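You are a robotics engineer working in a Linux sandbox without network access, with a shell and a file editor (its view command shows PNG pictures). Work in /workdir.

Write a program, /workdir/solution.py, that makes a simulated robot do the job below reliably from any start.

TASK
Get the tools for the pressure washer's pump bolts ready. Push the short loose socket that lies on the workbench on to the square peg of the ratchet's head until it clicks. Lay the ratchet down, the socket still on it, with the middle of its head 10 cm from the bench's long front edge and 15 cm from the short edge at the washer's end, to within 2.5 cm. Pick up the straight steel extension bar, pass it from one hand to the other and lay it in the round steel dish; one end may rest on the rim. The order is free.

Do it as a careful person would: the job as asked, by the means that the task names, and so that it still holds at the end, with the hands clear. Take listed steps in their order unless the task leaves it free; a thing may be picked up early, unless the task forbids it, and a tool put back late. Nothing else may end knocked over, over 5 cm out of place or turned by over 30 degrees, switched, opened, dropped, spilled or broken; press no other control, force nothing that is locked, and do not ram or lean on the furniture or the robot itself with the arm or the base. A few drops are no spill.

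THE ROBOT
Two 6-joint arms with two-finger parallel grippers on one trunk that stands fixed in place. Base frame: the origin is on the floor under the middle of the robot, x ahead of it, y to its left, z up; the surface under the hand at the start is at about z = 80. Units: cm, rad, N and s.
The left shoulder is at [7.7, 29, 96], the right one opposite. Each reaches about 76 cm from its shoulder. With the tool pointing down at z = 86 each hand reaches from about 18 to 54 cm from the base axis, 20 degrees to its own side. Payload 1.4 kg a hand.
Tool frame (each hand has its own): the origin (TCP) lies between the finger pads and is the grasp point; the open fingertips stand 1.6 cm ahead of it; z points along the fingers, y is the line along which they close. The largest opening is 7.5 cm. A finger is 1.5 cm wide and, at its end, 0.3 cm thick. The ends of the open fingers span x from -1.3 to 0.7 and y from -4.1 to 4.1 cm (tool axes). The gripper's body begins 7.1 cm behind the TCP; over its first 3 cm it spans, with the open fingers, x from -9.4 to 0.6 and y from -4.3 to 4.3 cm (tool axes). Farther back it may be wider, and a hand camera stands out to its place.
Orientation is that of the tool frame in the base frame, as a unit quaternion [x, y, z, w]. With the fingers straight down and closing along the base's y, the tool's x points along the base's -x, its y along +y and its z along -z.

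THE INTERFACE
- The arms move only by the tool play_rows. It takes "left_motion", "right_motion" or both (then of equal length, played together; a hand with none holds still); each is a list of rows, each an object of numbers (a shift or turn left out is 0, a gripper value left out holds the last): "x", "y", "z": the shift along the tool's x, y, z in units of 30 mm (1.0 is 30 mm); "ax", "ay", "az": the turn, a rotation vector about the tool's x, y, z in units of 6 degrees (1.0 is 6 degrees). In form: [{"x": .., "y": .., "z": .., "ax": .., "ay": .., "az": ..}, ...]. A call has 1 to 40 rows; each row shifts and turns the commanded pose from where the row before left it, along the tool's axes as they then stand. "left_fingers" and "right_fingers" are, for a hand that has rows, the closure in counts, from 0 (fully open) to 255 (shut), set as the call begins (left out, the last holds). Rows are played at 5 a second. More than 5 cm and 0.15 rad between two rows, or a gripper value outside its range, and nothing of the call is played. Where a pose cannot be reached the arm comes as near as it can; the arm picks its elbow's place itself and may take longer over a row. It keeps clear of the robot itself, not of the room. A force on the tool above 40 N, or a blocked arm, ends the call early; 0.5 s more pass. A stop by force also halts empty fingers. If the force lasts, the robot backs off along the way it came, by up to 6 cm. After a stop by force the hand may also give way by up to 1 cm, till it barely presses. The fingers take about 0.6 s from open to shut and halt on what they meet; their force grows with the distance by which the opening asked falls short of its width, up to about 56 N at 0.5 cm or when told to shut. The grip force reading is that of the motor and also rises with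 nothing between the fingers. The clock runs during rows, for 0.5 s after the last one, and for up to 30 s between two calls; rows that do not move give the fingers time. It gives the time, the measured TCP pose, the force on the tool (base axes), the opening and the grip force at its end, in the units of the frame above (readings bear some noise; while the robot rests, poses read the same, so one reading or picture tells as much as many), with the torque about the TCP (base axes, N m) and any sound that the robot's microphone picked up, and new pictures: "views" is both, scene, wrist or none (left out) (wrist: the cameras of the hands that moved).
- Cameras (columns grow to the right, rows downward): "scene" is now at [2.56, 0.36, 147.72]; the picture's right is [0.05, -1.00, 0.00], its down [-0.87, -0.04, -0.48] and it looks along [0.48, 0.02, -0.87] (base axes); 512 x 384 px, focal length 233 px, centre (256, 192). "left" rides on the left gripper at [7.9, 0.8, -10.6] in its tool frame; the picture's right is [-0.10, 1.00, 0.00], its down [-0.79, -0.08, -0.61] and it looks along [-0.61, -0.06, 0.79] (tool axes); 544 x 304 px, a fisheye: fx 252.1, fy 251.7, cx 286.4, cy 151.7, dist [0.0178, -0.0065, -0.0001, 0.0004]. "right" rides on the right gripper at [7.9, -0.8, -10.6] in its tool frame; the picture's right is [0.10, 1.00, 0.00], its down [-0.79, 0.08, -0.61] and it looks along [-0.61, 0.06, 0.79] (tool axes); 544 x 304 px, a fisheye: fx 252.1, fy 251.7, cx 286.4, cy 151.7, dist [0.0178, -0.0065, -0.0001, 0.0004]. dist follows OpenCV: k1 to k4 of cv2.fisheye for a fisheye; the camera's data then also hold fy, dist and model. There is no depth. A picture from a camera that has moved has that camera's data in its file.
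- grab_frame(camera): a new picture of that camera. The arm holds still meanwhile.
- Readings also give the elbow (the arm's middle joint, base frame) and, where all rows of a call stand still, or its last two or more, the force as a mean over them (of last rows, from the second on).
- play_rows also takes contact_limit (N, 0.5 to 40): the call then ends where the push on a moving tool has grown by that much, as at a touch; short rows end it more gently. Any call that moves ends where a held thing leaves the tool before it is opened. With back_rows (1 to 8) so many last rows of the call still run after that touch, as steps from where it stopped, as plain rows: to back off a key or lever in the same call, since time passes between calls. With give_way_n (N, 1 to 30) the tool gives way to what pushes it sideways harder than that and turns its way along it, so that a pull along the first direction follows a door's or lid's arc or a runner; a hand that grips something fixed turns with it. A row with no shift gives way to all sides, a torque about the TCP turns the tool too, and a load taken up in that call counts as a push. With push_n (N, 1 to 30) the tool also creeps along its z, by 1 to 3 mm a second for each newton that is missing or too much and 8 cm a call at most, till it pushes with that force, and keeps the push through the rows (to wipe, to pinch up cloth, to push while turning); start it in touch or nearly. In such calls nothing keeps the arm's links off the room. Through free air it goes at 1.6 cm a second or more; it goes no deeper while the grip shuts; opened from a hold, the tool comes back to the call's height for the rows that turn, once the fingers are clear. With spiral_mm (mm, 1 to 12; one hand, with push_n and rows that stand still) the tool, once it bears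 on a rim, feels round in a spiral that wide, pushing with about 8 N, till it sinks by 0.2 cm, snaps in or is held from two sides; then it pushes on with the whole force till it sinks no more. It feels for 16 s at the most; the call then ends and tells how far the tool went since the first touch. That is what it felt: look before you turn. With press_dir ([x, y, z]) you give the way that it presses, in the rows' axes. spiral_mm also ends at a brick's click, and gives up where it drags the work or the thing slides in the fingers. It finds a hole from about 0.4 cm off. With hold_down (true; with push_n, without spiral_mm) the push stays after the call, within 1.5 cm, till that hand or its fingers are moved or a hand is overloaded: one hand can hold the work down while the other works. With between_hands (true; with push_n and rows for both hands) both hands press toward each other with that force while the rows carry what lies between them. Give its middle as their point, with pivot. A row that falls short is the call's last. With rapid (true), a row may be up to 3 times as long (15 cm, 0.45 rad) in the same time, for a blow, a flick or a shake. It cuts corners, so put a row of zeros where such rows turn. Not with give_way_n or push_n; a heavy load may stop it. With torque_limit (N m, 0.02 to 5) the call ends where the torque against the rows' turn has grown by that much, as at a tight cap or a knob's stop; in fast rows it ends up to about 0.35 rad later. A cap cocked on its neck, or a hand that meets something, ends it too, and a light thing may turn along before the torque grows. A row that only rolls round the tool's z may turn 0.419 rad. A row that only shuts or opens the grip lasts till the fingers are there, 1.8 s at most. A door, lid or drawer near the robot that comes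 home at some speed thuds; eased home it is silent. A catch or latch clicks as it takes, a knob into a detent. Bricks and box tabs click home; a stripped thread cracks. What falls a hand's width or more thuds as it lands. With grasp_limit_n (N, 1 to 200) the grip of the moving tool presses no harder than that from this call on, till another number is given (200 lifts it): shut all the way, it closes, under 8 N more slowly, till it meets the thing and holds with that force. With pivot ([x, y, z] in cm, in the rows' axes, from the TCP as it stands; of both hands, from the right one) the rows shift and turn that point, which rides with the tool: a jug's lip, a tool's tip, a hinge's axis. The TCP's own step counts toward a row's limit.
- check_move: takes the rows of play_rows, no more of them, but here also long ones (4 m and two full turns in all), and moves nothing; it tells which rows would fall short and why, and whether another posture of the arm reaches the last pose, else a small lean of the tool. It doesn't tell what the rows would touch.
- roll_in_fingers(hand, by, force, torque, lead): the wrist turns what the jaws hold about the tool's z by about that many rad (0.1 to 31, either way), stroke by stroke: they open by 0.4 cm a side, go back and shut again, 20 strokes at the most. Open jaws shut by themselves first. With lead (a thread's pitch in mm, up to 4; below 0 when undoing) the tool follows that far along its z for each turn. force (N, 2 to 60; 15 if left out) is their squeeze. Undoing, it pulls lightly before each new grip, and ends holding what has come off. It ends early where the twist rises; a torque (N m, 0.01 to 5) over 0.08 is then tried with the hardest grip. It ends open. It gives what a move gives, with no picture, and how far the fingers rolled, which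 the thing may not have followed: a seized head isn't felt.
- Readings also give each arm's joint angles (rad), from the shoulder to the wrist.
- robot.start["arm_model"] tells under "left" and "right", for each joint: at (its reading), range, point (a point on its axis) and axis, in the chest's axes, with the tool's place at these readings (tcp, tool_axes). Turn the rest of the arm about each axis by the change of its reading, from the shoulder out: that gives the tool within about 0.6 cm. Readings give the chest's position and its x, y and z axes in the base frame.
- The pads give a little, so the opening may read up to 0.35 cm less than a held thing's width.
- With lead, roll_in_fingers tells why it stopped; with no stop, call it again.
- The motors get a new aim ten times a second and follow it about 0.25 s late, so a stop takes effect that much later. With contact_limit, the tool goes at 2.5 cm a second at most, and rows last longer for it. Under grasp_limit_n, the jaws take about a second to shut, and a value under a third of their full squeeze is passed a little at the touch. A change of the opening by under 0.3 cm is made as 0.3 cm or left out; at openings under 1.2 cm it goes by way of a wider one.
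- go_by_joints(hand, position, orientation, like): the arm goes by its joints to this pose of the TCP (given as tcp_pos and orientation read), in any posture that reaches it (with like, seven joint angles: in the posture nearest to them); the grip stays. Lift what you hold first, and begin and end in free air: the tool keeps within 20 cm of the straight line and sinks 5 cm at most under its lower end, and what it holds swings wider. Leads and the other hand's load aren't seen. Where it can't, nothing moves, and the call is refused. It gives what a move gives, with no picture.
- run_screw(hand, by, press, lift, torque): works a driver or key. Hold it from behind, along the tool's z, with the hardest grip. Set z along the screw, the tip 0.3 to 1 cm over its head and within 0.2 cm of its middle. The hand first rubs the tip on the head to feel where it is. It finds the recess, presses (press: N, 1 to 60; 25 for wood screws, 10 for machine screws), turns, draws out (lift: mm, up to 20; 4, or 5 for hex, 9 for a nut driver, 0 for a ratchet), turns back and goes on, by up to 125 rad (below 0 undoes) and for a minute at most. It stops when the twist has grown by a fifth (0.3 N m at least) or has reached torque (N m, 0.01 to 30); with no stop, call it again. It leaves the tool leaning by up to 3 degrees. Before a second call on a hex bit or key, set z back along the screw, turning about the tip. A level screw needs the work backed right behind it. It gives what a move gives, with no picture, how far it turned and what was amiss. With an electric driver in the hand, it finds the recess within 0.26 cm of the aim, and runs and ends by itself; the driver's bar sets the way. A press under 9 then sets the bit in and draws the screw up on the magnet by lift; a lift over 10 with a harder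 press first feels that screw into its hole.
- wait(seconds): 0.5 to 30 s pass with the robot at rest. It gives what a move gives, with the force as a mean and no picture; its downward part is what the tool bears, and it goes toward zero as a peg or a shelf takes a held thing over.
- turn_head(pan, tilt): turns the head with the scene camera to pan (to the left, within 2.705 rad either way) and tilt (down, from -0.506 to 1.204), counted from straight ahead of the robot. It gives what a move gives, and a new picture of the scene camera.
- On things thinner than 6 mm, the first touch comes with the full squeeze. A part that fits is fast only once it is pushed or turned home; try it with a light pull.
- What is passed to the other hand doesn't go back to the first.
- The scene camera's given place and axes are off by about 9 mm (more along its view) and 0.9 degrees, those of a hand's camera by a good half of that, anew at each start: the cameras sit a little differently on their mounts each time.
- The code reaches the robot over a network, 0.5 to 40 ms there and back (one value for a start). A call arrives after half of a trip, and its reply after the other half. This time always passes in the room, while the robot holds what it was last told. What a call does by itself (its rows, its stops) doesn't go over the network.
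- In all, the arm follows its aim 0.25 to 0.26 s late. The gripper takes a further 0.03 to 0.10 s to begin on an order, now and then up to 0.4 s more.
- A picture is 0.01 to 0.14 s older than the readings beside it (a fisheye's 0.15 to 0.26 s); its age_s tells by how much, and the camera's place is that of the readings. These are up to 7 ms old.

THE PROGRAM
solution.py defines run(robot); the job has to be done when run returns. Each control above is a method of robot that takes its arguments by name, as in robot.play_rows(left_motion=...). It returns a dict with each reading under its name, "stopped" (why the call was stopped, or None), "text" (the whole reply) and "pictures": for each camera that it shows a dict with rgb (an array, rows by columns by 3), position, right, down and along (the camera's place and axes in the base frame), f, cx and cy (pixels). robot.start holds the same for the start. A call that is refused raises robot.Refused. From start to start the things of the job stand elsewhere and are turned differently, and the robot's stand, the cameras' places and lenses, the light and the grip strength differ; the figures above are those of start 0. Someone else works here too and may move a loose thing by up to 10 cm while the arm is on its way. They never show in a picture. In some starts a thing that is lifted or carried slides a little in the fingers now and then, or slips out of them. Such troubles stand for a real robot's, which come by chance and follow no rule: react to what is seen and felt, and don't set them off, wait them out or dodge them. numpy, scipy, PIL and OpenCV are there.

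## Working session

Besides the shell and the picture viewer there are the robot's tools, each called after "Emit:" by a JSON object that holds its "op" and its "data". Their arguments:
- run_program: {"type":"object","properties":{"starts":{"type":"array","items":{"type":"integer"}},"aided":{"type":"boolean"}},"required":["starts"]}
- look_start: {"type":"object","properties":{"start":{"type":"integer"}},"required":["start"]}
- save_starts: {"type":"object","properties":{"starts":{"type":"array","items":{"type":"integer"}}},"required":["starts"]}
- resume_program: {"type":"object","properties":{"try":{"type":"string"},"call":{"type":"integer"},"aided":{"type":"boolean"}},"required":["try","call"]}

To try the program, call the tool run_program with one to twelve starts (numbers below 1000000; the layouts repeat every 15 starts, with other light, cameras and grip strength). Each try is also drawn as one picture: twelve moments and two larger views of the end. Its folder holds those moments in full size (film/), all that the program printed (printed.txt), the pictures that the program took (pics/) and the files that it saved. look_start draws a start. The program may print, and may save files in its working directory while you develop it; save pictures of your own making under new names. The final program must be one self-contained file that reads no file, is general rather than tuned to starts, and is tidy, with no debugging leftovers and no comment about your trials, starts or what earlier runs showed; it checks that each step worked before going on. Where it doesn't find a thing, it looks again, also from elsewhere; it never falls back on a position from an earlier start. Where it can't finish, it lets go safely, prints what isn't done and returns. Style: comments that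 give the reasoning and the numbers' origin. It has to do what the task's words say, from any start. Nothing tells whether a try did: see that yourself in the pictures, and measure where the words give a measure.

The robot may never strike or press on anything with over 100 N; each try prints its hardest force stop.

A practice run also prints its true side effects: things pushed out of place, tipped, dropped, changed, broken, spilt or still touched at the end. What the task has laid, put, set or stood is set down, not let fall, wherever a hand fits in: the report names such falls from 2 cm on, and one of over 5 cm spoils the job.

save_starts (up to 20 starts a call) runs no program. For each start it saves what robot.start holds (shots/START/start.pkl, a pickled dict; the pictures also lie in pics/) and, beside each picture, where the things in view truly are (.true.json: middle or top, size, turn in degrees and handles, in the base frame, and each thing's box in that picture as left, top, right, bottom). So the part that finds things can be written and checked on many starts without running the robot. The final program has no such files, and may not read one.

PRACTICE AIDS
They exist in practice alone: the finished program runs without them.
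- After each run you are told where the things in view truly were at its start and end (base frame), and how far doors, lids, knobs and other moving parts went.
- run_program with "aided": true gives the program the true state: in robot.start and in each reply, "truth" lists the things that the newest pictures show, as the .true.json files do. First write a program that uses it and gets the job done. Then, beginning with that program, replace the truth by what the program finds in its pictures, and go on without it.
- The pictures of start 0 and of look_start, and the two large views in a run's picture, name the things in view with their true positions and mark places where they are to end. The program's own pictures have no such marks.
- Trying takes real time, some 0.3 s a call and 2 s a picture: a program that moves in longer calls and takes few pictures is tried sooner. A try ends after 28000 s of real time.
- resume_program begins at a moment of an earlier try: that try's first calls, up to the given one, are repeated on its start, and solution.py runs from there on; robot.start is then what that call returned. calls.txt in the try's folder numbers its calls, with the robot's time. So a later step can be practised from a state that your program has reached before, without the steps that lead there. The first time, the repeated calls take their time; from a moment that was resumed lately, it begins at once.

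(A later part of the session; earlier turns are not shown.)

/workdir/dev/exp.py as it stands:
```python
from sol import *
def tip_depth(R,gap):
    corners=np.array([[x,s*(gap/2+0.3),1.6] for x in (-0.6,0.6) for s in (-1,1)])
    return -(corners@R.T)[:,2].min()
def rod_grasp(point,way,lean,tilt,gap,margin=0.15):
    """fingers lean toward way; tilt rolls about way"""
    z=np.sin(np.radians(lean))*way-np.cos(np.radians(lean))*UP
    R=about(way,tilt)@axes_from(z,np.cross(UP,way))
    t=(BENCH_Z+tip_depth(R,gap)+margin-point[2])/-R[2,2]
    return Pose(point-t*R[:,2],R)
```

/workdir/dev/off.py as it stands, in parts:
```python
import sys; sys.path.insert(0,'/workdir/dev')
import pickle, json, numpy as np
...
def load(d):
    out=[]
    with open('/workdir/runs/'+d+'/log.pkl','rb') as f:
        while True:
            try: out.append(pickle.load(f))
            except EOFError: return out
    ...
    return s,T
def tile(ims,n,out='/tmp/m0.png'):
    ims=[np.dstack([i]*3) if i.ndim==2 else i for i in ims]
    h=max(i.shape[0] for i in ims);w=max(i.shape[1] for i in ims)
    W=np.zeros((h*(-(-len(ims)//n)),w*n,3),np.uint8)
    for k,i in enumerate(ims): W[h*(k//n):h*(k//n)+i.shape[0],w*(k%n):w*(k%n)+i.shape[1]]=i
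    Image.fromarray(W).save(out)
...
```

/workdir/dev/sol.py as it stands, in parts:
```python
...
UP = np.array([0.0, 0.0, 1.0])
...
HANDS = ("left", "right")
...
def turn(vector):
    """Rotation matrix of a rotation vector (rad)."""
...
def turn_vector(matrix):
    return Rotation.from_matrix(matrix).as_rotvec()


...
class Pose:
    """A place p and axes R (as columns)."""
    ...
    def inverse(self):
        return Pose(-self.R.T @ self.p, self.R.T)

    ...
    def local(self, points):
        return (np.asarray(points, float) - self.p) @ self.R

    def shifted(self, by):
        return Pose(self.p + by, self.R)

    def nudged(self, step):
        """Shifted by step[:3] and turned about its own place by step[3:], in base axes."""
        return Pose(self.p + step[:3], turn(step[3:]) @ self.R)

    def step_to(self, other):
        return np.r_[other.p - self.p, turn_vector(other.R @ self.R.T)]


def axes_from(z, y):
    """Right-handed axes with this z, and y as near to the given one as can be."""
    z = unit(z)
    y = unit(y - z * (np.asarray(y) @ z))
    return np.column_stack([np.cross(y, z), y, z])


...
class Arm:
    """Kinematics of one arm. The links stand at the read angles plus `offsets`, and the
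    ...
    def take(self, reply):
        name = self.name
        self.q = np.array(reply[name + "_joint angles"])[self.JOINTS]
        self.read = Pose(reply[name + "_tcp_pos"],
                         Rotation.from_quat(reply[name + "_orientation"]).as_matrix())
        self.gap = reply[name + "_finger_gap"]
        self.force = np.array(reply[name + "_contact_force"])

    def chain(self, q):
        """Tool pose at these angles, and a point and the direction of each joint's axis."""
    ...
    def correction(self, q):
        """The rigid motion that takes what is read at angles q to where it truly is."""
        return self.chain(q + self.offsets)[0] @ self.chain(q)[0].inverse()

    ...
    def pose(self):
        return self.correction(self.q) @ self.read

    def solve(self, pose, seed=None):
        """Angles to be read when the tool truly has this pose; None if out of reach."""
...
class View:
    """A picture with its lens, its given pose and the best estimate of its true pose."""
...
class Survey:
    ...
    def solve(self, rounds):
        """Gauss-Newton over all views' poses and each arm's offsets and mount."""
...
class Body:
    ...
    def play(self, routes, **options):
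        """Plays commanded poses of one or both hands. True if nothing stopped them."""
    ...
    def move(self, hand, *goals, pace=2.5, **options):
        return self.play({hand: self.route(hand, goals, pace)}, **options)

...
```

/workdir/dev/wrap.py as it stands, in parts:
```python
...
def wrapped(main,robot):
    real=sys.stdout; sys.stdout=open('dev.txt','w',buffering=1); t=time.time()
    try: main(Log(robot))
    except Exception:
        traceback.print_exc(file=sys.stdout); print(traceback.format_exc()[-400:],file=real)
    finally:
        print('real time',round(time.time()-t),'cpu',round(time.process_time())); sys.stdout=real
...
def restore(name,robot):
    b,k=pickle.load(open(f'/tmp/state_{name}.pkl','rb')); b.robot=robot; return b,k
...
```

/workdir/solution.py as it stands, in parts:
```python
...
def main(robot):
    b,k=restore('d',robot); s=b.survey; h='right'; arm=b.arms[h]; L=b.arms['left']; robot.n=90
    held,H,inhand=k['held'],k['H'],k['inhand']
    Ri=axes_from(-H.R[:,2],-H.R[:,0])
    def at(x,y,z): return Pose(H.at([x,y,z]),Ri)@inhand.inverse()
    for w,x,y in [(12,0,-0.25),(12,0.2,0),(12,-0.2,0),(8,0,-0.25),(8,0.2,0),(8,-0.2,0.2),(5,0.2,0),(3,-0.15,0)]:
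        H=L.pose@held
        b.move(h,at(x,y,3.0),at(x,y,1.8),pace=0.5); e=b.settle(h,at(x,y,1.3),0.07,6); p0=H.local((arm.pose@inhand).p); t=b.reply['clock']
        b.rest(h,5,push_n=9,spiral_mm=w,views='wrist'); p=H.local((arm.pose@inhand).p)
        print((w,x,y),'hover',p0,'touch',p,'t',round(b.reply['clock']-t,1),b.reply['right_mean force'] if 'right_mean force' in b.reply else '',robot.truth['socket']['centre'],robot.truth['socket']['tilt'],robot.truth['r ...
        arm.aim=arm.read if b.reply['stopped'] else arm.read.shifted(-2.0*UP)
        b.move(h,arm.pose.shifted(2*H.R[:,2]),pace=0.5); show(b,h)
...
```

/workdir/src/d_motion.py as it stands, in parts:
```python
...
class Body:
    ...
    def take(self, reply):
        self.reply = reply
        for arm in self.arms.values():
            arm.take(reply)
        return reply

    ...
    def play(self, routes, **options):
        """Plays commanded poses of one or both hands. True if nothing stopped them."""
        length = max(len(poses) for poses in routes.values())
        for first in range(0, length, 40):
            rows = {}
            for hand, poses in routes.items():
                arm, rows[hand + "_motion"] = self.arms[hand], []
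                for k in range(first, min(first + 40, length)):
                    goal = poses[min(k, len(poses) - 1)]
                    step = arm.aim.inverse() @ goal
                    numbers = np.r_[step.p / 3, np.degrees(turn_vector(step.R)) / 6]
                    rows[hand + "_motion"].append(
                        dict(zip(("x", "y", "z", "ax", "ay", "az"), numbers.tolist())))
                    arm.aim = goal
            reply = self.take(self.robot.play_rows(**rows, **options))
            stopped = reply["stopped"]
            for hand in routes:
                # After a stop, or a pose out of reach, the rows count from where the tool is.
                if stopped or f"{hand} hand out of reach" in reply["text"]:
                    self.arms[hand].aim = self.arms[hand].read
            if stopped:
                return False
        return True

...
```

```bash
cd /workdir; cat runs/016_start8/dev.txt | cut -c1-300 | head -60
```

```text
   [#94 play_rows] the right tool went since the first touch: [0.07, 0.12, 0.02]
(12, 0, -0.25) hover [ 0.   -0.29  1.25] touch [-0.12 -0.17  0.76] t 18.1 [-0.64, -1.09, 9.39] [38.7, -3.5, 84.6] 4 [37.0, 4.3, 81.6] 94
#95  right [40.52 -2.98 86.47] lag [ 0.97  0.73 -0.96] F [ 1.4 -0.3  0.5] gap 1.86 | ('sock', [39.5, -2.6, 85.5], -76.0, 4) ('ratc', [37.0, 4.3, 81.6], -75.0, 6)
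   [#103 play_rows] the right tool went since the first touch: [0.05, 0.12, 0.02]
(12, 0.2, 0) hover [0.19 0.17 1.45] touch [-0.09  0.3   0.72] t 17.9 [-0.91, -1.35, 9.17] [39.2, -3.6, 84.6] 5 [37.1, 4.2, 81.6] 103
#104  right [40.96 -2.77 86.36] lag [ 0.95  0.9  -1.07] F [ 0.1 -0.9 -0.3] gap 1.86 | ('sock', [40.0, -2.5, 85.4], -76.0, 4) ('ratc', [37.1, 4.2, 81.6], -75.0, 6)
   [#112 play_rows] the right tool went since the first touch: [0.1, -0.01, 0.01]
(12, -0.2, 0) hover [-0.22  0.17  1.43] touch [-0.15  0.34  0.67] t 17.9 [-1.06, -0.51, 9.3] [39.0, -3.3, 84.6] 2 [37.1, 4.2, 81.6] 112
#113  right [41.02 -3.99 86.42] lag [ 0.89 -0.24 -1.  ] F [-2.8 -1.9 -0.7] gap 1.86 | ('sock', [40.0, -3.6, 85.5], -76.0, 4) ('ratc', [37.1, 4.2, 81.6], -75.0, 5)
   [#121 play_rows] the right tool went since the first touch: [0.08, -0.02, 0.02]
(8, 0, -0.25) hover [-0.   -0.24  1.47] touch [-0.06  0.23  0.66] t 18.3 [-0.89, -0.7, 9.21] [39.0, -3.4, 84.6] 3 [37.2, 4.2, 81.6] 121
#122  right [40.75 -4.1  86.56] lag [ 0.7  -0.21 -0.85] F [-0.6  0.6 -0.7] gap 1.86 | ('sock', [39.7, -3.6, 85.6], -76.0, 3) ('ratc', [37.2, 4.2, 81.6], -75.0, 5)
   [#130 play_rows] the right tool went since the first touch: [0.09, -0.01, -0.01]
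(8, 0.2, 0) hover [0.17 0.01 1.28] touch [0.21 0.3  0.63] t 18.4 [-0.8, -1.37, 9.26] [39.2, -3.7, 84.6] 2 [37.2, 4.2, 81.6] 130
#131  right [41.17 -4.05 86.51] lag [ 0.9   0.08 -0.88] F [-1.9  0.2  0.2] gap 1.86 | ('sock', [40.1, -3.6, 85.6], -76.0, 3) ('ratc', [37.2, 4.2, 81.6], -75.0, 5)
   [#139 play_rows] the right tool went since the first touch: [0.1, -0.02, 0.02]
(8, -0.2, 0.2) hover [-0.29  0.2   1.25] touch [-0.33  0.6   0.63] t 18.7 [-0.62, -0.28, 9.33] [39.4, -3.1, 84.6] 3 [37.2, 4.2, 81.6] 139
#140  right [41.23 -3.88 86.55] lag [ 0.81 -0.3  -0.84] F [-3.4 -3.  -2.1] gap 1.86 | ('sock', [40.2, -3.4, 85.6], -76.0, 4) ('ratc', [37.2, 4.2, 81.6], -75.0, 5)
   [#147 play_rows] the right tool went since the first touch: [0.07, -0.03, -0.02]
(5, 0.2, 0) hover [ 0.19 -0.07  1.29] touch [0.19 0.39 0.56] t 18.7 [-0.14, -0.8, 9.22] [39.4, -3.7, 84.6] 4 [37.3, 4.2, 81.6] 147
#148  right [40.74 -4.21 86.61] lag [ 0.36 -0.06 -0.74] F [-4.6 -3.2 -1. ] gap 1.86 | ('sock', [39.7, -3.7, 85.7], -76.0, 4) ('ratc', [37.3, 4.1, 81.6], -75.0, 5)
   [#156 play_rows] the right tool went since the first touch: [-0.01, -0.02, -0.01]
(3, -0.15, 0) hover [-0.1  -0.12  1.15] touch [-0.14  0.22  0.57] t 18.1 [-0.43, -0.77, 9.3] [39.2, -3.5, 84.6] 4 [37.3, 4.1, 81.6] 156
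#157  right [40.12 -3.89 86.72] lag [-0.01 -0.05 -0.62] F [-4.3 -4.4 -0.7] gap 1.86 | ('sock', [39.2, -3.5, 85.8], -76.0, 3) ('ratc', [37.3, 4.1, 81.6], -75.0, 5)
real time 341 cpu 2
```

```bash
cd /workdir; cat > /tmp/t2.py <<'EOF'
import sys; sys.path.insert(0,'/workdir/dev')
from off import *
import matplotlib; matplotlib.use('Agg'); import matplotlib.pyplot as plt
def series(run,h,stop=10**6):
    L=load(run); arm=Arm(h,L[0][2]); aim=arm.read; out=[]; qp=arm.q
    for n,k,r in L[1:stop]:
        if n!='play_rows': continue
        if 'push_n' in k: break
        for row in k.get(h+'_motion',[]):
            aim=aim@Pose(3*np.array([row[c] for c in 'xyz']),turn(np.radians(6)*np.array([row[c] for c in ('ax','ay','az')])))
        arm.take(r)
        if r['stopped'] or 'out of reach' in r['text']: break
        if h+'_motion' not in k: continue
        t,pts,ax=arm.chain(arm.q); J=np.vstack([np.cross(ax,t.p-pts).T,ax.T])
        dq=np.linalg.solve(J,arm.read.step_to(aim))
        F=np.array(r.get(h+'_mean force',r[h+'_contact_force']))
        tau=J[:3].T@F/100+J[3:].T@np.array(r[h+'_moment'])
        out.append(np.r_[dq,tau,arm.q-qp]); qp=arm.q
    return np.array(out)
fig,ax=plt.subplots(3,6,figsize=(22,11))
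for row,(run,h) in enumerate([('007_start8','right'),('006_start6','right'),('006_start6','left')]):
    D=series(run,h)
    for j in range(6):
        ax[row,j].scatter(np.degrees(D[:,j]),D[:,6+j],c=np.sign(np.round(D[:,12+j],3))); ax[row,j].grid()
        print(run,h,j,np.polyfit(D[:,j],D[:,6+j],1))
plt.tight_layout(); plt.savefig('/tmp/m0.png',dpi=80)
EOF
python3 /tmp/t2.py
```

```text
Traceback (most recent call last):
  File "/tmp/t2.py", line 3, in <module>
    import matplotlib; matplotlib.use('Agg'); import matplotlib.pyplot as plt
    ^^^^^^^^^^^^^^^^^
ModuleNotFoundError: No module named 'matplotlib'
```

View /tmp/m0.png

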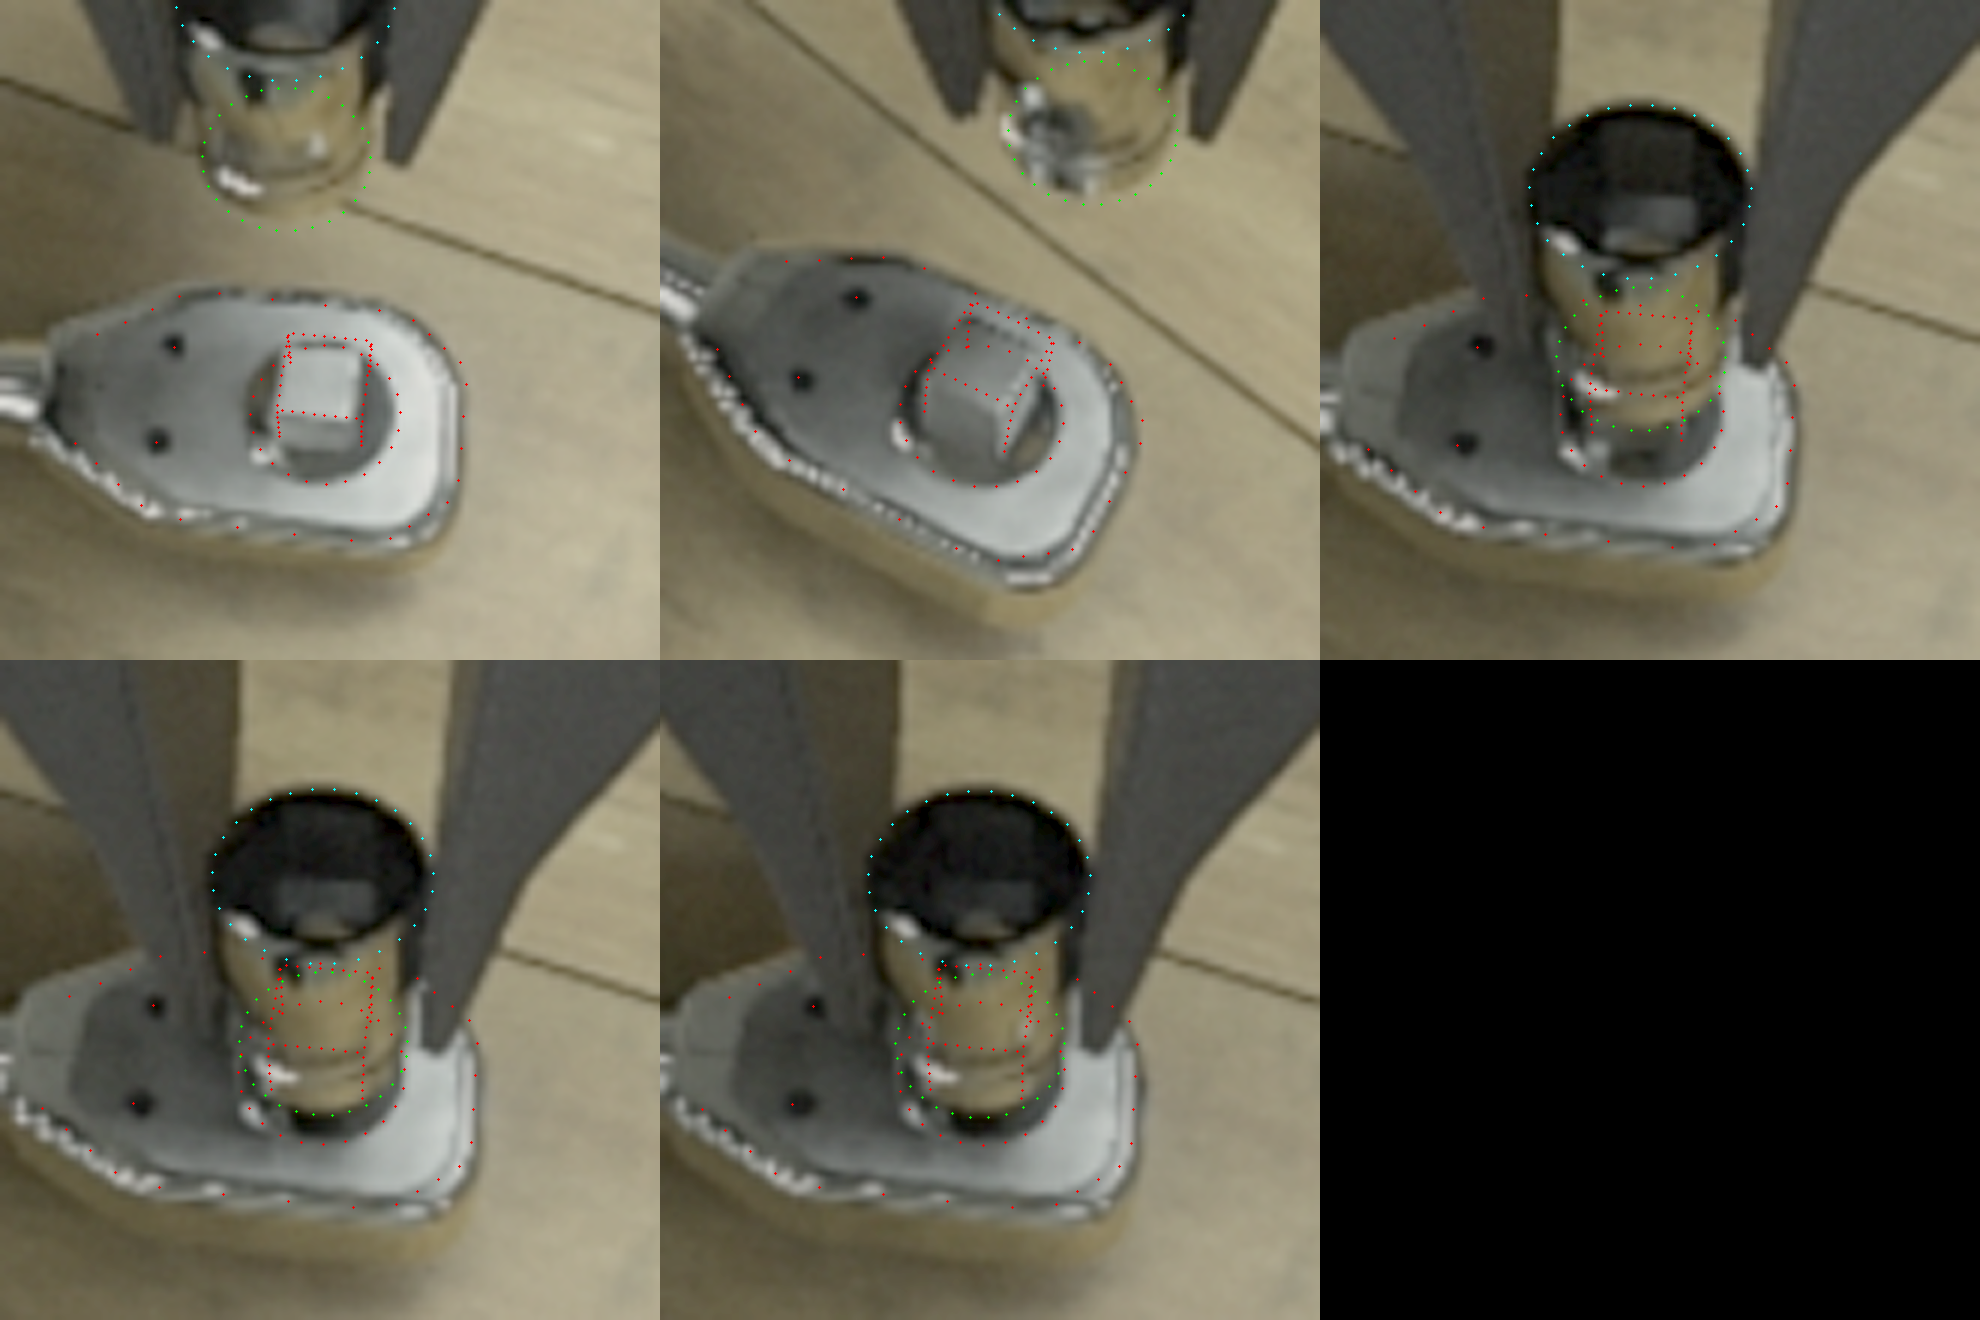

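```bash
cd /workdir; cat >> dev/off.py <<'EOF'
def plot(x,y,c=None,size=300,title='',equal=False,lines=False):
    x=np.array(x,float);y=np.array(y,float); im=np.full((size,size,3),255,np.uint8)
    mx=np.abs(x).max()*1.1+1e-9; my=np.abs(y).max()*1.1+1e-9
    if equal: mx=my=max(mx,my)
    cv2.line(im,(0,size//2),(size,size//2),(200,200,200)); cv2.line(im,(size//2,0),(size//2,size),(200,200,200))
    P=[(int(size/2*(1+a/mx)),int(size/2*(1-b/my))) for a,b in zip(x,y)]
    for i,p in enumerate(P):
        col={1:(255,0,0),-1:(0,0,255),0:(0,160,0)}[int(c[i])] if c is not None else (0,0,0)
        cv2.circle(im,p,3,col,-1)
        if lines and i: cv2.line(im,P[i-1],p,(150,150,150))
    cv2.putText(im,f'{title} x{mx:.2f} y{my:.2f}',(3,14),0,0.45,(0,0,0)); cv2.rectangle(im,(0,0),(size-1,size-1),(0,0,0)); return im
EOF
python3 - <<'EOF'
s=open('/tmp/t2.py').read()
s=s.replace("import matplotlib; matplotlib.use('Agg'); import matplotlib.pyplot as plt\n","").replace("fig,ax=plt.subplots(3,6,figsize=(22,11))","ims=[]")
s=s.replace("ax[row,j].scatter(np.degrees(D[:,j]),D[:,6+j],c=np.sign(np.round(D[:,12+j],3))); ax[row,j].grid()","ims.append(plot(np.degrees(D[:,j]),D[:,6+j],np.sign(np.round(D[:,12+j],3)),title=str(j),size=260))")
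s=s.replace("plt.tight_layout(); plt.savefig('/tmp/m0.png',dpi=80)","tile(ims,6)")
open('/tmp/t2.py','w').write(s)
EOF
python3 /tmp/t2.py
```

```text
007_start8 right 0 [-32.04   0.1 ]
007_start8 right 1 [18.63  0.17]
007_start8 right 2 [-74.61  -0.02]
007_start8 right 3 [40.09  0.27]
007_start8 right 4 [-2.34 -0.02]
007_start8 right 5 [-9.97 -0.03]
006_start6 right 0 [-46.95   0.05]
006_start6 right 1 [ 3.05 -0.2 ]
006_start6 right 2 [-134.77   -0.04]
006_start6 right 3 [78.78  0.19]
006_start6 right 4 [-7.39  0.  ]
006_start6 right 5 [-1.67 -0.03]
006_start6 left 0 [-20.58   0.04]
006_start6 left 1 [ 9.01 -0.22]
006_start6 left 2 [-65.87   0.  ]
006_start6 left 3 [20.27  0.11]
006_start6 left 4 [-2.99  0.01]
006_start6 left 5 [ 2.43 -0.02]
```

View /tmp/m0.png

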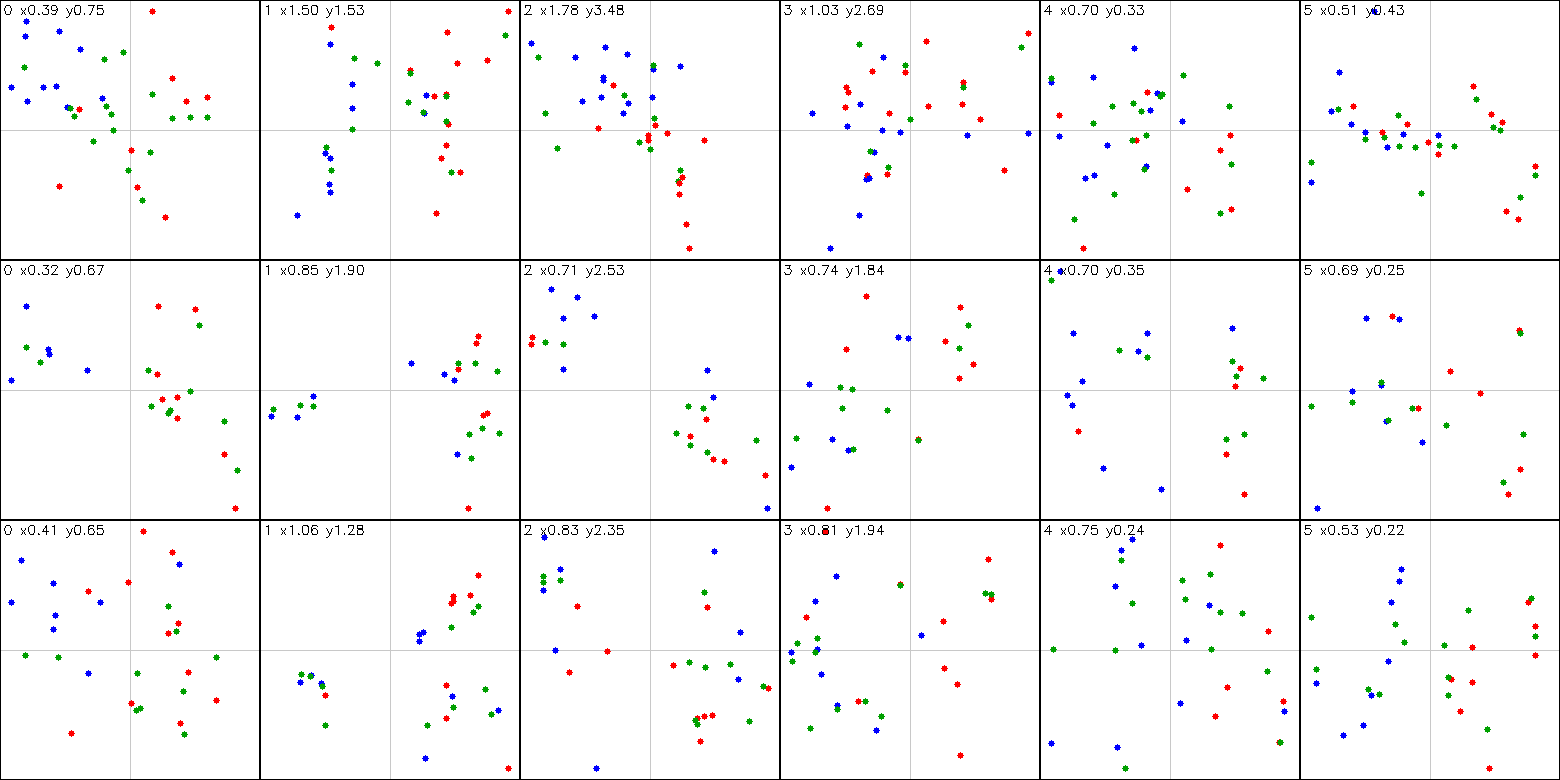

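```bash
cd /workdir; cat > solution.py <<'EOF'
import sys; sys.path.insert(0,'/workdir/dev')
from sol import *
from wrap import *
from exp import *
def main(robot):
    b,k=restore('d',robot); s=b.survey; h='right'; arm=b.arms[h]; L=b.arms['left']; robot.n=90
    b.move(h,arm.pose.shifted(2.5*UP))
    t,pts,ax=arm.chain(arm.q); J=np.vstack([np.cross(ax,t.p-pts).T,ax.T])
    aim0=arm.aim; out=[]
    seq=np.r_[np.arange(0,1.55,0.15),np.arange(1.35,-1.55,-0.15),np.arange(-1.35,0.5,0.15)]
    for c in seq:
        b.play({h:[aim0.nudged(J@np.radians(c*np.array([1,1,1,1,1,1])))]})
        out.append(np.r_[c,np.degrees(np.linalg.solve(J,aim0.step_to(arm.read)))])
    # slow continuous ramps in one call
    out2=[]; c0=seq[-1]
    for c in (1.5,-1,1,-0.5,0.8,-1.2,0.3,-1.0,0.2):
        b.play({h:[aim0.nudged(J@np.radians(x*np.ones(6))) for x in np.linspace(c0,c,9)[1:]]}); c0=c
        out2.append(np.r_[c,c-np.degrees(np.linalg.solve(J,aim0.step_to(arm.read)))])
    print(np.array(out2))
    pickle.dump(np.array(out),open('/tmp/hyst.pkl','wb'))
def run(robot): wrapped(main,robot)
EOF
```

```text
(no output)
```

Emit:
{"op": "resume_program", "data": {"try": "012_start8", "call": 90}}

```text
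start 8: the program ran to its end; ended at 193 s after 54 calls; force stops 0; side effects: ratchet is still touched; socket is still touched; picture: runs/017_start8/film.png
truly, at the start (base frame, cm): ratchet middle [45.1, 4.1, 81.6], turned -90.0 degrees; workbench top [73.2, -47.4, 80.0], turned -90.0 degrees; extension bar middle [36.8, -18.8, 80.7], turned -91.0 degrees; steel parts dish middle [54.0, -17.0, 82.1], turned -90.0 degrees; socket middle [40.0, 0.0, 81.3], turned -90.0 degrees; pump bolt middle [69.5, 13.8, 80.6], turned -138.0 degrees; right washer wheel middle [73.5, -16.4, 95.3], turned to 0.0 degrees (shut 0.0, open 360.0)
truly, at the end (base frame, cm): ratchet middle [37.1, 4.2, 81.6], turned -75.0 degrees; workbench top [73.2, -47.4, 80.0], turned -90.0 degrees; extension bar middle [36.8, -18.8, 80.7], turned -91.0 degrees; steel parts dish middle [54.0, -17.0, 82.1], turned -90.0 degrees; socket middle [38.6, -3.8, 87.5], turned -76.0 degrees; pump bolt middle [69.5, 13.8, 80.6], turned -138.0 degrees; right washer wheel middle [73.5, -16.4, 95.3], turned to 0.0 degrees (shut 0.0, open 360.0)
truly, parts that move: right washer wheel turns from 0 (shut) to 360 (open) degrees: 0 at the start, 0 to 0 on the way, 0 at the end
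```

```bash
cd /workdir; cat runs/017_start8/dev.txt | cut -c1-300 | head -60; python3 - <<'EOF'
import sys; sys.path.insert(0,'/workdir/dev')
from off import *
D=pickle.load(open('/tmp/hyst.pkl','rb'))
tile([plot(D[:,0],D[:,1+j],title=str(j),equal=True,lines=True,size=400) for j in range(6)],3)
EOF
```

```text
[[ 1.5   0.04  0.48  0.36 -0.16  0.21  0.17]
 [-1.   -0.27 -0.82 -0.12 -0.56 -0.16 -0.57]
 [ 1.    0.2   0.5   0.31 -0.19  0.44  0.5 ]
 [-0.5  -0.26 -0.93  0.39 -0.57 -0.33 -0.36]
 [ 0.8   0.12  0.26  0.27 -0.52  0.25 -0.05]
 [-1.2  -0.17 -1.09  0.11 -0.64 -0.25 -0.57]
 [ 0.3   0.02  0.45 -0.04  0.27  0.17  0.02]
 [-1.   -0.26 -0.75 -0.03 -0.24 -0.47 -0.44]
 [ 0.2   0.22  0.34 -0.14  0.06  0.27  0.44]]
real time 123 cpu 2
```

View /tmp/m0.png

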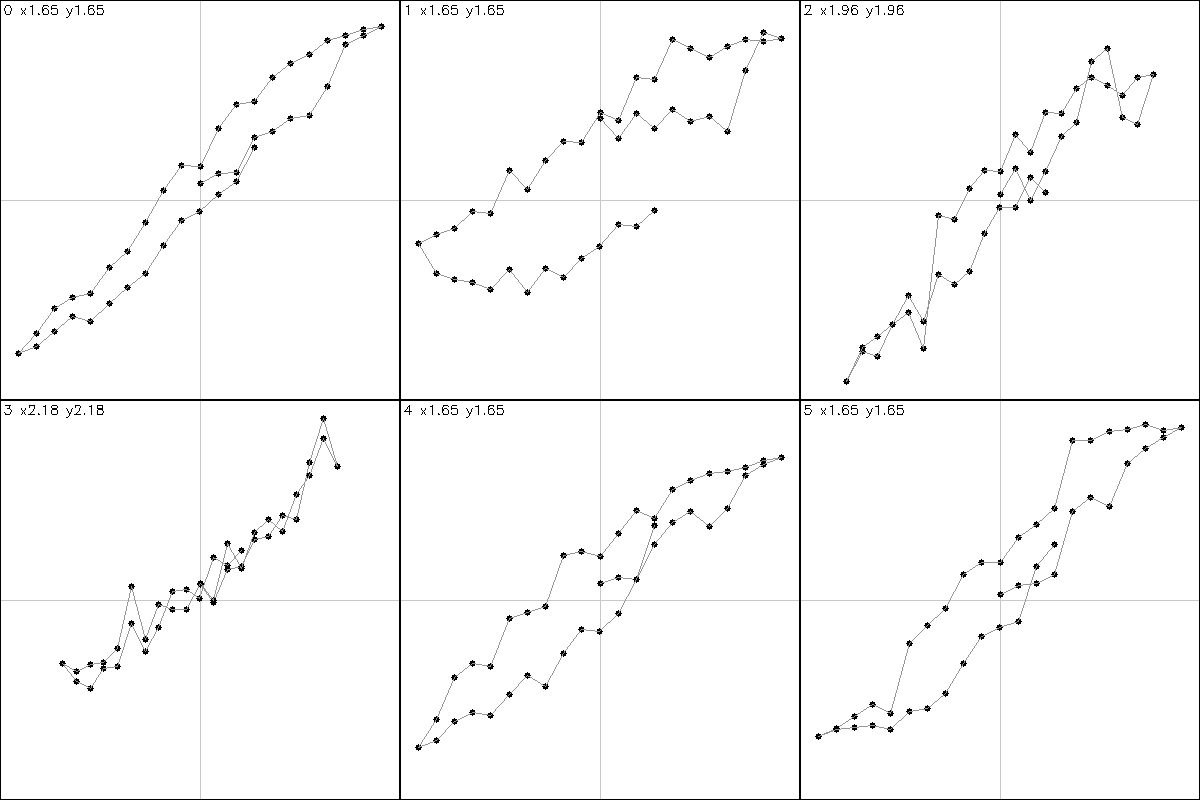

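```bash
cd /workdir; python3 - <<'EOF'
import sys; sys.path.insert(0,'/workdir/dev')
from off import *
D=pickle.load(open('/tmp/hyst.pkl','rb'))
L=load('017_start8'); arm=Arm('right',L[0][2]); Q=[];E=[]
for n,k,r in L[2:2+len(D)]:
    arm.take(r); Q.append(arm.q); E.append(arm.chain(arm.q)[0].step_to(arm.read)*[1,1,1,57.3,57.3,57.3])
Q=np.degrees(np.array(Q)-Q[0]); print(np.c_[D[:,0],E][:22])
tile([plot(D[:,0],Q[:,j]+D[0,1+j],title=str(j),equal=True,lines=True,size=400) for j in range(6)],3)
EOF
```

```text
[[ 0.    0.03  0.03  0.   -0.03 -0.06 -0.01]
 [ 0.15 -0.03 -0.    0.02  0.05  0.02 -0.02]
 [ 0.3   0.03  0.02 -0.   -0.04 -0.01 -0.02]
 [ 0.45  0.02  0.03  0.01  0.06 -0.05  0.03]
 [ 0.6   0.05 -0.01 -0.05 -0.01  0.04 -0.05]
 [ 0.75  0.01  0.03  0.01 -0.05 -0.06  0.  ]
 [ 0.9   0.01  0.01 -0.01 -0.07  0.    0.04]
 [ 1.05 -0.03  0.03  0.02  0.01  0.04 -0.02]
 [ 1.2   0.    0.01 -0.03  0.08  0.02  0.02]
 [ 1.35 -0.06  0.04 -0.01  0.05  0.13  0.1 ]
 [ 1.5   0.06 -0.01  0.04 -0.03 -0.05  0.  ]
 [ 1.35  0.   -0.02  0.01 -0.02 -0.01  0.05]
 [ 1.2   0.06 -0.    0.02  0.04 -0.04 -0.1 ]
 [ 1.05  0.02  0.04  0.02  0.09 -0.05  0.07]
 [ 0.9   0.    0.02  0.06  0.1  -0.06  0.03]
 [ 0.75 -0.02  0.02  0.01  0.   -0.02  0.15]
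 [ 0.6   0.05  0.05 -0.03  0.08 -0.01 -0.03]
 [ 0.45  0.    0.02 -0.03 -0.03  0.01 -0.  ]
 [ 0.3   0.01  0.01 -0.01  0.04  0.02  0.11]
 [ 0.15  0.04 -0.01 -0.02 -0.01 -0.01  0.08]
 [ 0.    0.03 -0.03 -0.05 -0.05  0.07 -0.03]
 [-0.15  0.06 -0.02  0.05  0.05 -0.14 -0.01]]
```

View /tmp/m0.png

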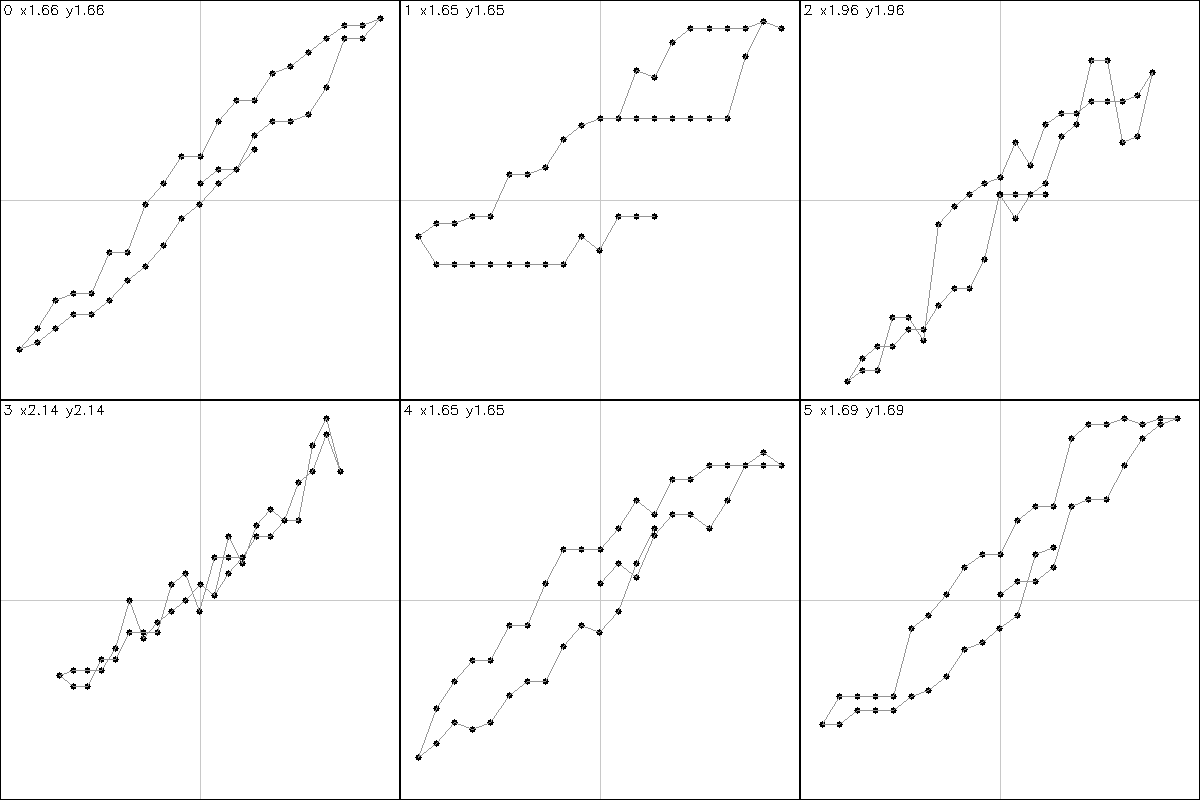

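```bash
cd /workdir; python3 - <<'EOF'
import sys; sys.path.insert(0,'/workdir/dev')
from off import *
for run in ('007_start8','009_start3'):
  L=load(run)
  for h in HANDS:
    arm=Arm(h,L[0][2]); E=[];S=[];S2=[]
    for n,k,r in L[1:]:
        if n!='play_rows': continue
        arm.take(r); t=arm.chain(arm.q)[0]
        if h in r['pictures']:
            v=View(r['pictures'][h],arm); E.append(t.step_to(arm.read)*[1,1,1,57.3,57.3,57.3]); S.append(np.r_[v.seat.p,np.degrees(turn_vector(v.seat.R))]); s=t.inverse()@v.given; S2.append(np.r_[s.p,np.degrees(turn_vector(s.R))])
    np.set_printoptions(precision=3)
    print(run,h,'chain-read',np.mean(E,0),np.std(E,0),'\n seat',np.std(S,0),'seat by chain',np.std(S2,0))
EOF
cat > solution.py <<'EOF'
import sys; sys.path.insert(0,'/workdir/dev')
from sol import *
from wrap import *
from exp import *
def main(robot):
    b,k=restore('d',robot); s=b.survey; h='right'; arm=b.arms[h]; L=b.arms['left']; robot.n=90
    held,H,inhand=k['held'],k['H'],k['inhand']; rng=np.random.default_rng(1)
    Ri=axes_from(-H.R[:,2],-H.R[:,0])
    def true(a): return a.chain(a.q+a.offsets)[0]
    held=true(L).inverse()@H
    def at(x,y,z): return arm.correction(arm.q).inverse()@Pose(H.at([x,y,z]),Ri)@inhand.inverse()
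    bias=np.zeros(2); out=[]
    for i in range(30):
        H=true(L)@held
        t=np.array([0.02,0.13])+rng.uniform(-0.15,0.15,2); x,y=t+bias
        now=H.local((arm.correction(arm.q)@arm.aim@inhand).p)
        zs=np.r_[np.linspace(now[2],3.0,5)[1:],3.0,np.arange(2.6,-0.9,-0.3)]
        b.play({h:[at(x,y,z) for z in zs]},views='wrist'); p=H.local((true(arm)@inhand).p); F=arm.force; n=robot.n
        if p[2]>0.65: bias+=(0.8 if i<2 else 0.3)*(t-p[:2])
        p2=None
        if p[2]>0.65:
            b.play({h:[at(x+0.9*np.cos(a)*min(1,a/2,(4*np.pi-a)/3),y+0.9*np.sin(a)*min(1,a/2,(4*np.pi-a)/3),zs[-1]) for a in np.linspace(0,4*np.pi,25)]},views='wrist'); p2=(true(L)@held).local((true(arm)@inhand).p)
        print(n,'t',t,'land',p,'F',F,'stir',p2,robot.truth['socket']['centre'],robot.truth['socket']['tilt'],'H',H.p)
        out.append((n,t,p,p2))
    pickle.dump(out,open('/tmp/pecks.pkl','wb'))
def run(robot): wrapped(main,robot)
EOF
```

```text
007_start8 left chain-read [ 0.019  0.016 -0.009  0.035  0.018  0.022] [0.034 0.021 0.031 0.052 0.075 0.09 ] 
 seat [0.02  0.043 0.014 0.041 0.056 0.04 ] seat by chain [0.016 0.041 0.022 0.08  0.052 0.049]
007_start8 right chain-read [ 0.002  0.018 -0.007  0.     0.026  0.037] [0.023 0.028 0.032 0.073 0.068 0.057] 
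 seat [0.022 0.017 0.012 0.061 0.048 0.04 ] seat by chain [0.031 0.024 0.029 0.06  0.038 0.042]
009_start3 left chain-read [ 0.013  0.022  0.008 -0.038 -0.026  0.008] [0.019 0.026 0.018 0.04  0.056 0.042] 
 seat [0.033 0.014 0.019 0.054 0.043 0.041] seat by chain [0.015 0.011 0.022 0.052 0.053 0.05 ]
009_start3 right chain-read [ 0.01   0.026 -0.002 -0.016 -0.015  0.028] [0.018 0.023 0.029 0.058 0.061 0.086] 
 seat [0.022 0.03  0.009 0.041 0.055 0.058] seat by chain [0.032 0.022 0.021 0.047 0.046 0.069]
```

Emit:
{"op": "resume_program", "data": {"try": "012_start8", "call": 90, "aided": true}}

```text
start 8: the program ran to its end; ended at 392 s after 54 calls; force stops 0; side effects: ratchet is still touched; socket is still touched; picture: runs/018_start8/film.png
truly, at the start (base frame, cm): ratchet middle [45.1, 4.1, 81.6], turned -90.0 degrees; workbench top [73.2, -47.4, 80.0], turned -90.0 degrees; extension bar middle [36.8, -18.8, 80.7], turned -91.0 degrees; steel parts dish middle [54.0, -17.0, 82.1], turned -90.0 degrees; socket middle [40.0, 0.0, 81.3], turned -90.0 degrees; pump bolt middle [69.5, 13.8, 80.6], turned -138.0 degrees; right washer wheel middle [73.5, -16.4, 95.3], turned to 0.0 degrees (shut 0.0, open 360.0)
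truly, at the end (base frame, cm): ratchet middle [37.3, 4.0, 81.6], turned -75.0 degrees; workbench top [73.2, -47.4, 80.0], turned -90.0 degrees; extension bar middle [36.8, -18.8, 80.7], turned -91.0 degrees; steel parts dish middle [54.0, -17.0, 82.1], turned -90.0 degrees; socket middle [39.0, -3.6, 84.6], turned -76.0 degrees; pump bolt middle [69.5, 13.8, 80.6], turned -138.0 degrees; right washer wheel middle [73.5, -16.4, 95.3], turned to 0.0 degrees (shut 0.0, open 360.0)
truly, parts that move: right washer wheel turns from 0 (shut) to 360 (open) degrees: 0 at the start, 0 to 0 on the way, 0 at the end
```

```bash
cd /workdir; cat runs/018_start8/dev.txt | cut -c1-300 | head -60
```

```text
91 t [0.02 0.27] land [-0.09  0.46  0.76] F [5.  2.7 7.2] stir [-0.04  0.42  0.76] [39.1, -3.3, 84.6] 4 H [39.97 -3.94 82.26]
93 t [-0.09  0.26] land [0.05 0.19 0.76] F [1.2 0.2 5.8] stir [-0.02  0.14  0.73] [39.0, -3.5, 84.5] 4 H [40.02 -3.92 82.26]
95 t [-0.04  0.11] land [-0.16  0.25  0.79] F [2.4 1.9 5.8] stir [-0.15  0.21  0.73] [39.0, -3.4, 84.6] 4 H [40.06 -3.95 82.29]
97 t [0.12 0.1 ] land [0.15 0.07 0.67] F [3.1 2.3 5.7] stir [0.02 0.11 0.68] [39.0, -3.6, 84.5] 4 H [40.1  -3.98 82.32]
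99 t [ 0.03 -0.01] land [-0.04 -0.01  0.45] F [2.3 1.6 2.8] stir None [38.9, -3.6, 84.3] 4 H [40.12 -3.99 82.33]
100 t [0.1  0.14] land [0.01 0.07 0.47] F [2.1 1.9 5.1] stir None [39.0, -3.6, 84.3] 4 H [40.05 -3.95 82.26]
101 t [-0.03  0.22] land [-0.    0.25  0.72] F [5.8 4.6 6.6] stir [-0.15  0.32  0.79] [39.1, -3.4, 84.6] 4 H [40.09 -3.97 82.3 ]
103 t [-0.04  0.12] land [-0.04  0.08  0.47] F [3.6 2.5 4.9] stir None [39.0, -3.6, 84.2] 4 H [40.05 -4.06 82.28]
104 t [-0.09  0.1 ] land [-0.12  0.02  0.4 ] F [3.1 2.9 7.1] stir None [39.0, -3.6, 84.2] 4 H [40.05 -4.06 82.28]
105 t [-0.07  0.06] land [-0.02 -0.25  0.79] F [2.9 1.6 5.6] stir [-0.02 -0.3   0.75] [38.6, -3.8, 84.6] 4 H [40.05 -4.06 82.28]
107 t [0.1  0.06] land [-0.03 -0.04  0.74] F [1.4 2.  4.7] stir [-0.1  -0.08  0.72] [38.8, -3.6, 84.6] 4 H [40.1  -4.07 82.31]
109 t [0.02 0.27] land [-0.22  0.23  0.74] F [4.  3.  6.2] stir [-0.21  0.19  0.71] [39.1, -3.4, 84.6] 4 H [40.12 -4.08 82.32]
111 t [0.16 0.2 ] land [-0.03  0.04  0.75] F [3.7 3.9 6.6] stir [-0.07  0.01  0.7 ] [38.9, -3.6, 84.6] 4 H [40.12 -4.08 82.32]
113 t [0.03 0.06] land [-0.08  0.04  0.68] F [1.8 1.5 6.7] stir [-0.11  0.07  0.68] [38.9, -3.6, 84.6] 5 H [40.16 -4.1  82.35]
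115 t [-0.08  0.27] land [-0.24  0.18  0.68] F [6.8 5.4 7.4] stir [-0.32  0.1   0.62] [39.1, -3.4, 84.6] 5 H [40.16 -4.1  82.35]
117 t [0.02 0.01] land [-0.15 -0.06  0.65] F [4. 3. 6.] stir None [38.9, -3.6, 84.6] 4 H [40.19 -4.13 82.39]
118 t [0.06 0.21] land [-0.2   0.08  0.69] F [3.9 2.9 6.2] stir [-0.1   0.14  0.72] [39.0, -3.5, 84.6] 5 H [40.19 -4.13 82.39]
120 t [0.05 0.26] land [-0.08  0.09  0.73] F [3.1 3.5 6.3] stir [-0.13 -0.02  0.67] [38.9, -3.6, 84.6] 5 H [40.13 -4.09 82.32]
122 t [-0.12  0.14] land [-0.17 -0.04  0.73] F [3.5 2.5 6.1] stir [-0.21 -0.07  0.71] [38.9, -3.6, 84.6] 5 H [40.17 -4.11 82.35]
124 t [ 0.01 -0.  ] land [-0.09 -0.24  0.71] F [3.1 3.  6.2] stir [-0.12 -0.2   0.69] [38.7, -3.7, 84.5] 4 H [40.17 -4.11 82.35]
126 t [0.06 0.24] land [-0.17  0.11  0.7 ] F [6.9 5.8 6.7] stir [-0.14  0.08  0.61] [39.0, -3.5, 84.6] 5 H [40.18 -4.12 82.36]
128 t [0.05 0.06] land [-0.14  0.    0.72] F [4.9 4.2 7.4] stir [-0.14 -0.07  0.71] [38.9, -3.6, 84.5] 5 H [40.18 -4.12 82.36]
130 t [0.12 0.13] land [-0.08  0.02  0.73] F [5.2 4.4 8.1] stir [-0.12  0.01  0.75] [38.9, -3.6, 84.6] 5 H [40.16 -4.11 82.27]
132 t [0.02 0.21] land [-0.01 -0.02  0.72] F [4.4 4.  7.4] stir [-0.1  -0.07  0.67] [38.9, -3.6, 84.5] 5 H [40.16 -4.11 82.27]
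134 t [-0.09  0.23] land [-0.32  0.16  0.73] F [3.  1.3 6.8] stir [-0.21  0.1   0.67] [39.1, -3.4, 84.6] 5 H [40.2  -4.13 82.31]
136 t [0.07 0.22] land [-0.14  0.06  0.7 ] F [3.8 5.  6.6] stir [-0.18  0.07  0.73] [39.0, -3.5, 84.5] 5 H [40.23 -4.1  82.29]
138 t [-0.07  0.22] land [-0.21  0.14  0.75] F [4.  3.5 6.9] stir [-0.25  0.11  0.68] [39.1, -3.4, 84.5] 5 H [40.23 -4.1  82.29]
140 t [-0.07  0.  ] land [-0.23 -0.17  0.73] F [5.  3.8 7.8] stir [-0.21 -0.12  0.7 ] [38.9, -3.6, 84.5] 5 H [40.26 -4.13 82.32]
142 t [0.13 0.24] land [-0.09  0.11  0.66] F [3.5 3.7 7.7] stir [-0.13  0.09  0.64] [39.1, -3.5, 84.6] 5 H [40.26 -4.13 82.32]
144 t [0.13 0.12] land [-0.06 -0.07  0.64] F [6.1 4.7 9. ] stir None [39.0, -3.6, 84.6] 4 H [40.26 -4.13 82.32]
real time 451 cpu 4
```

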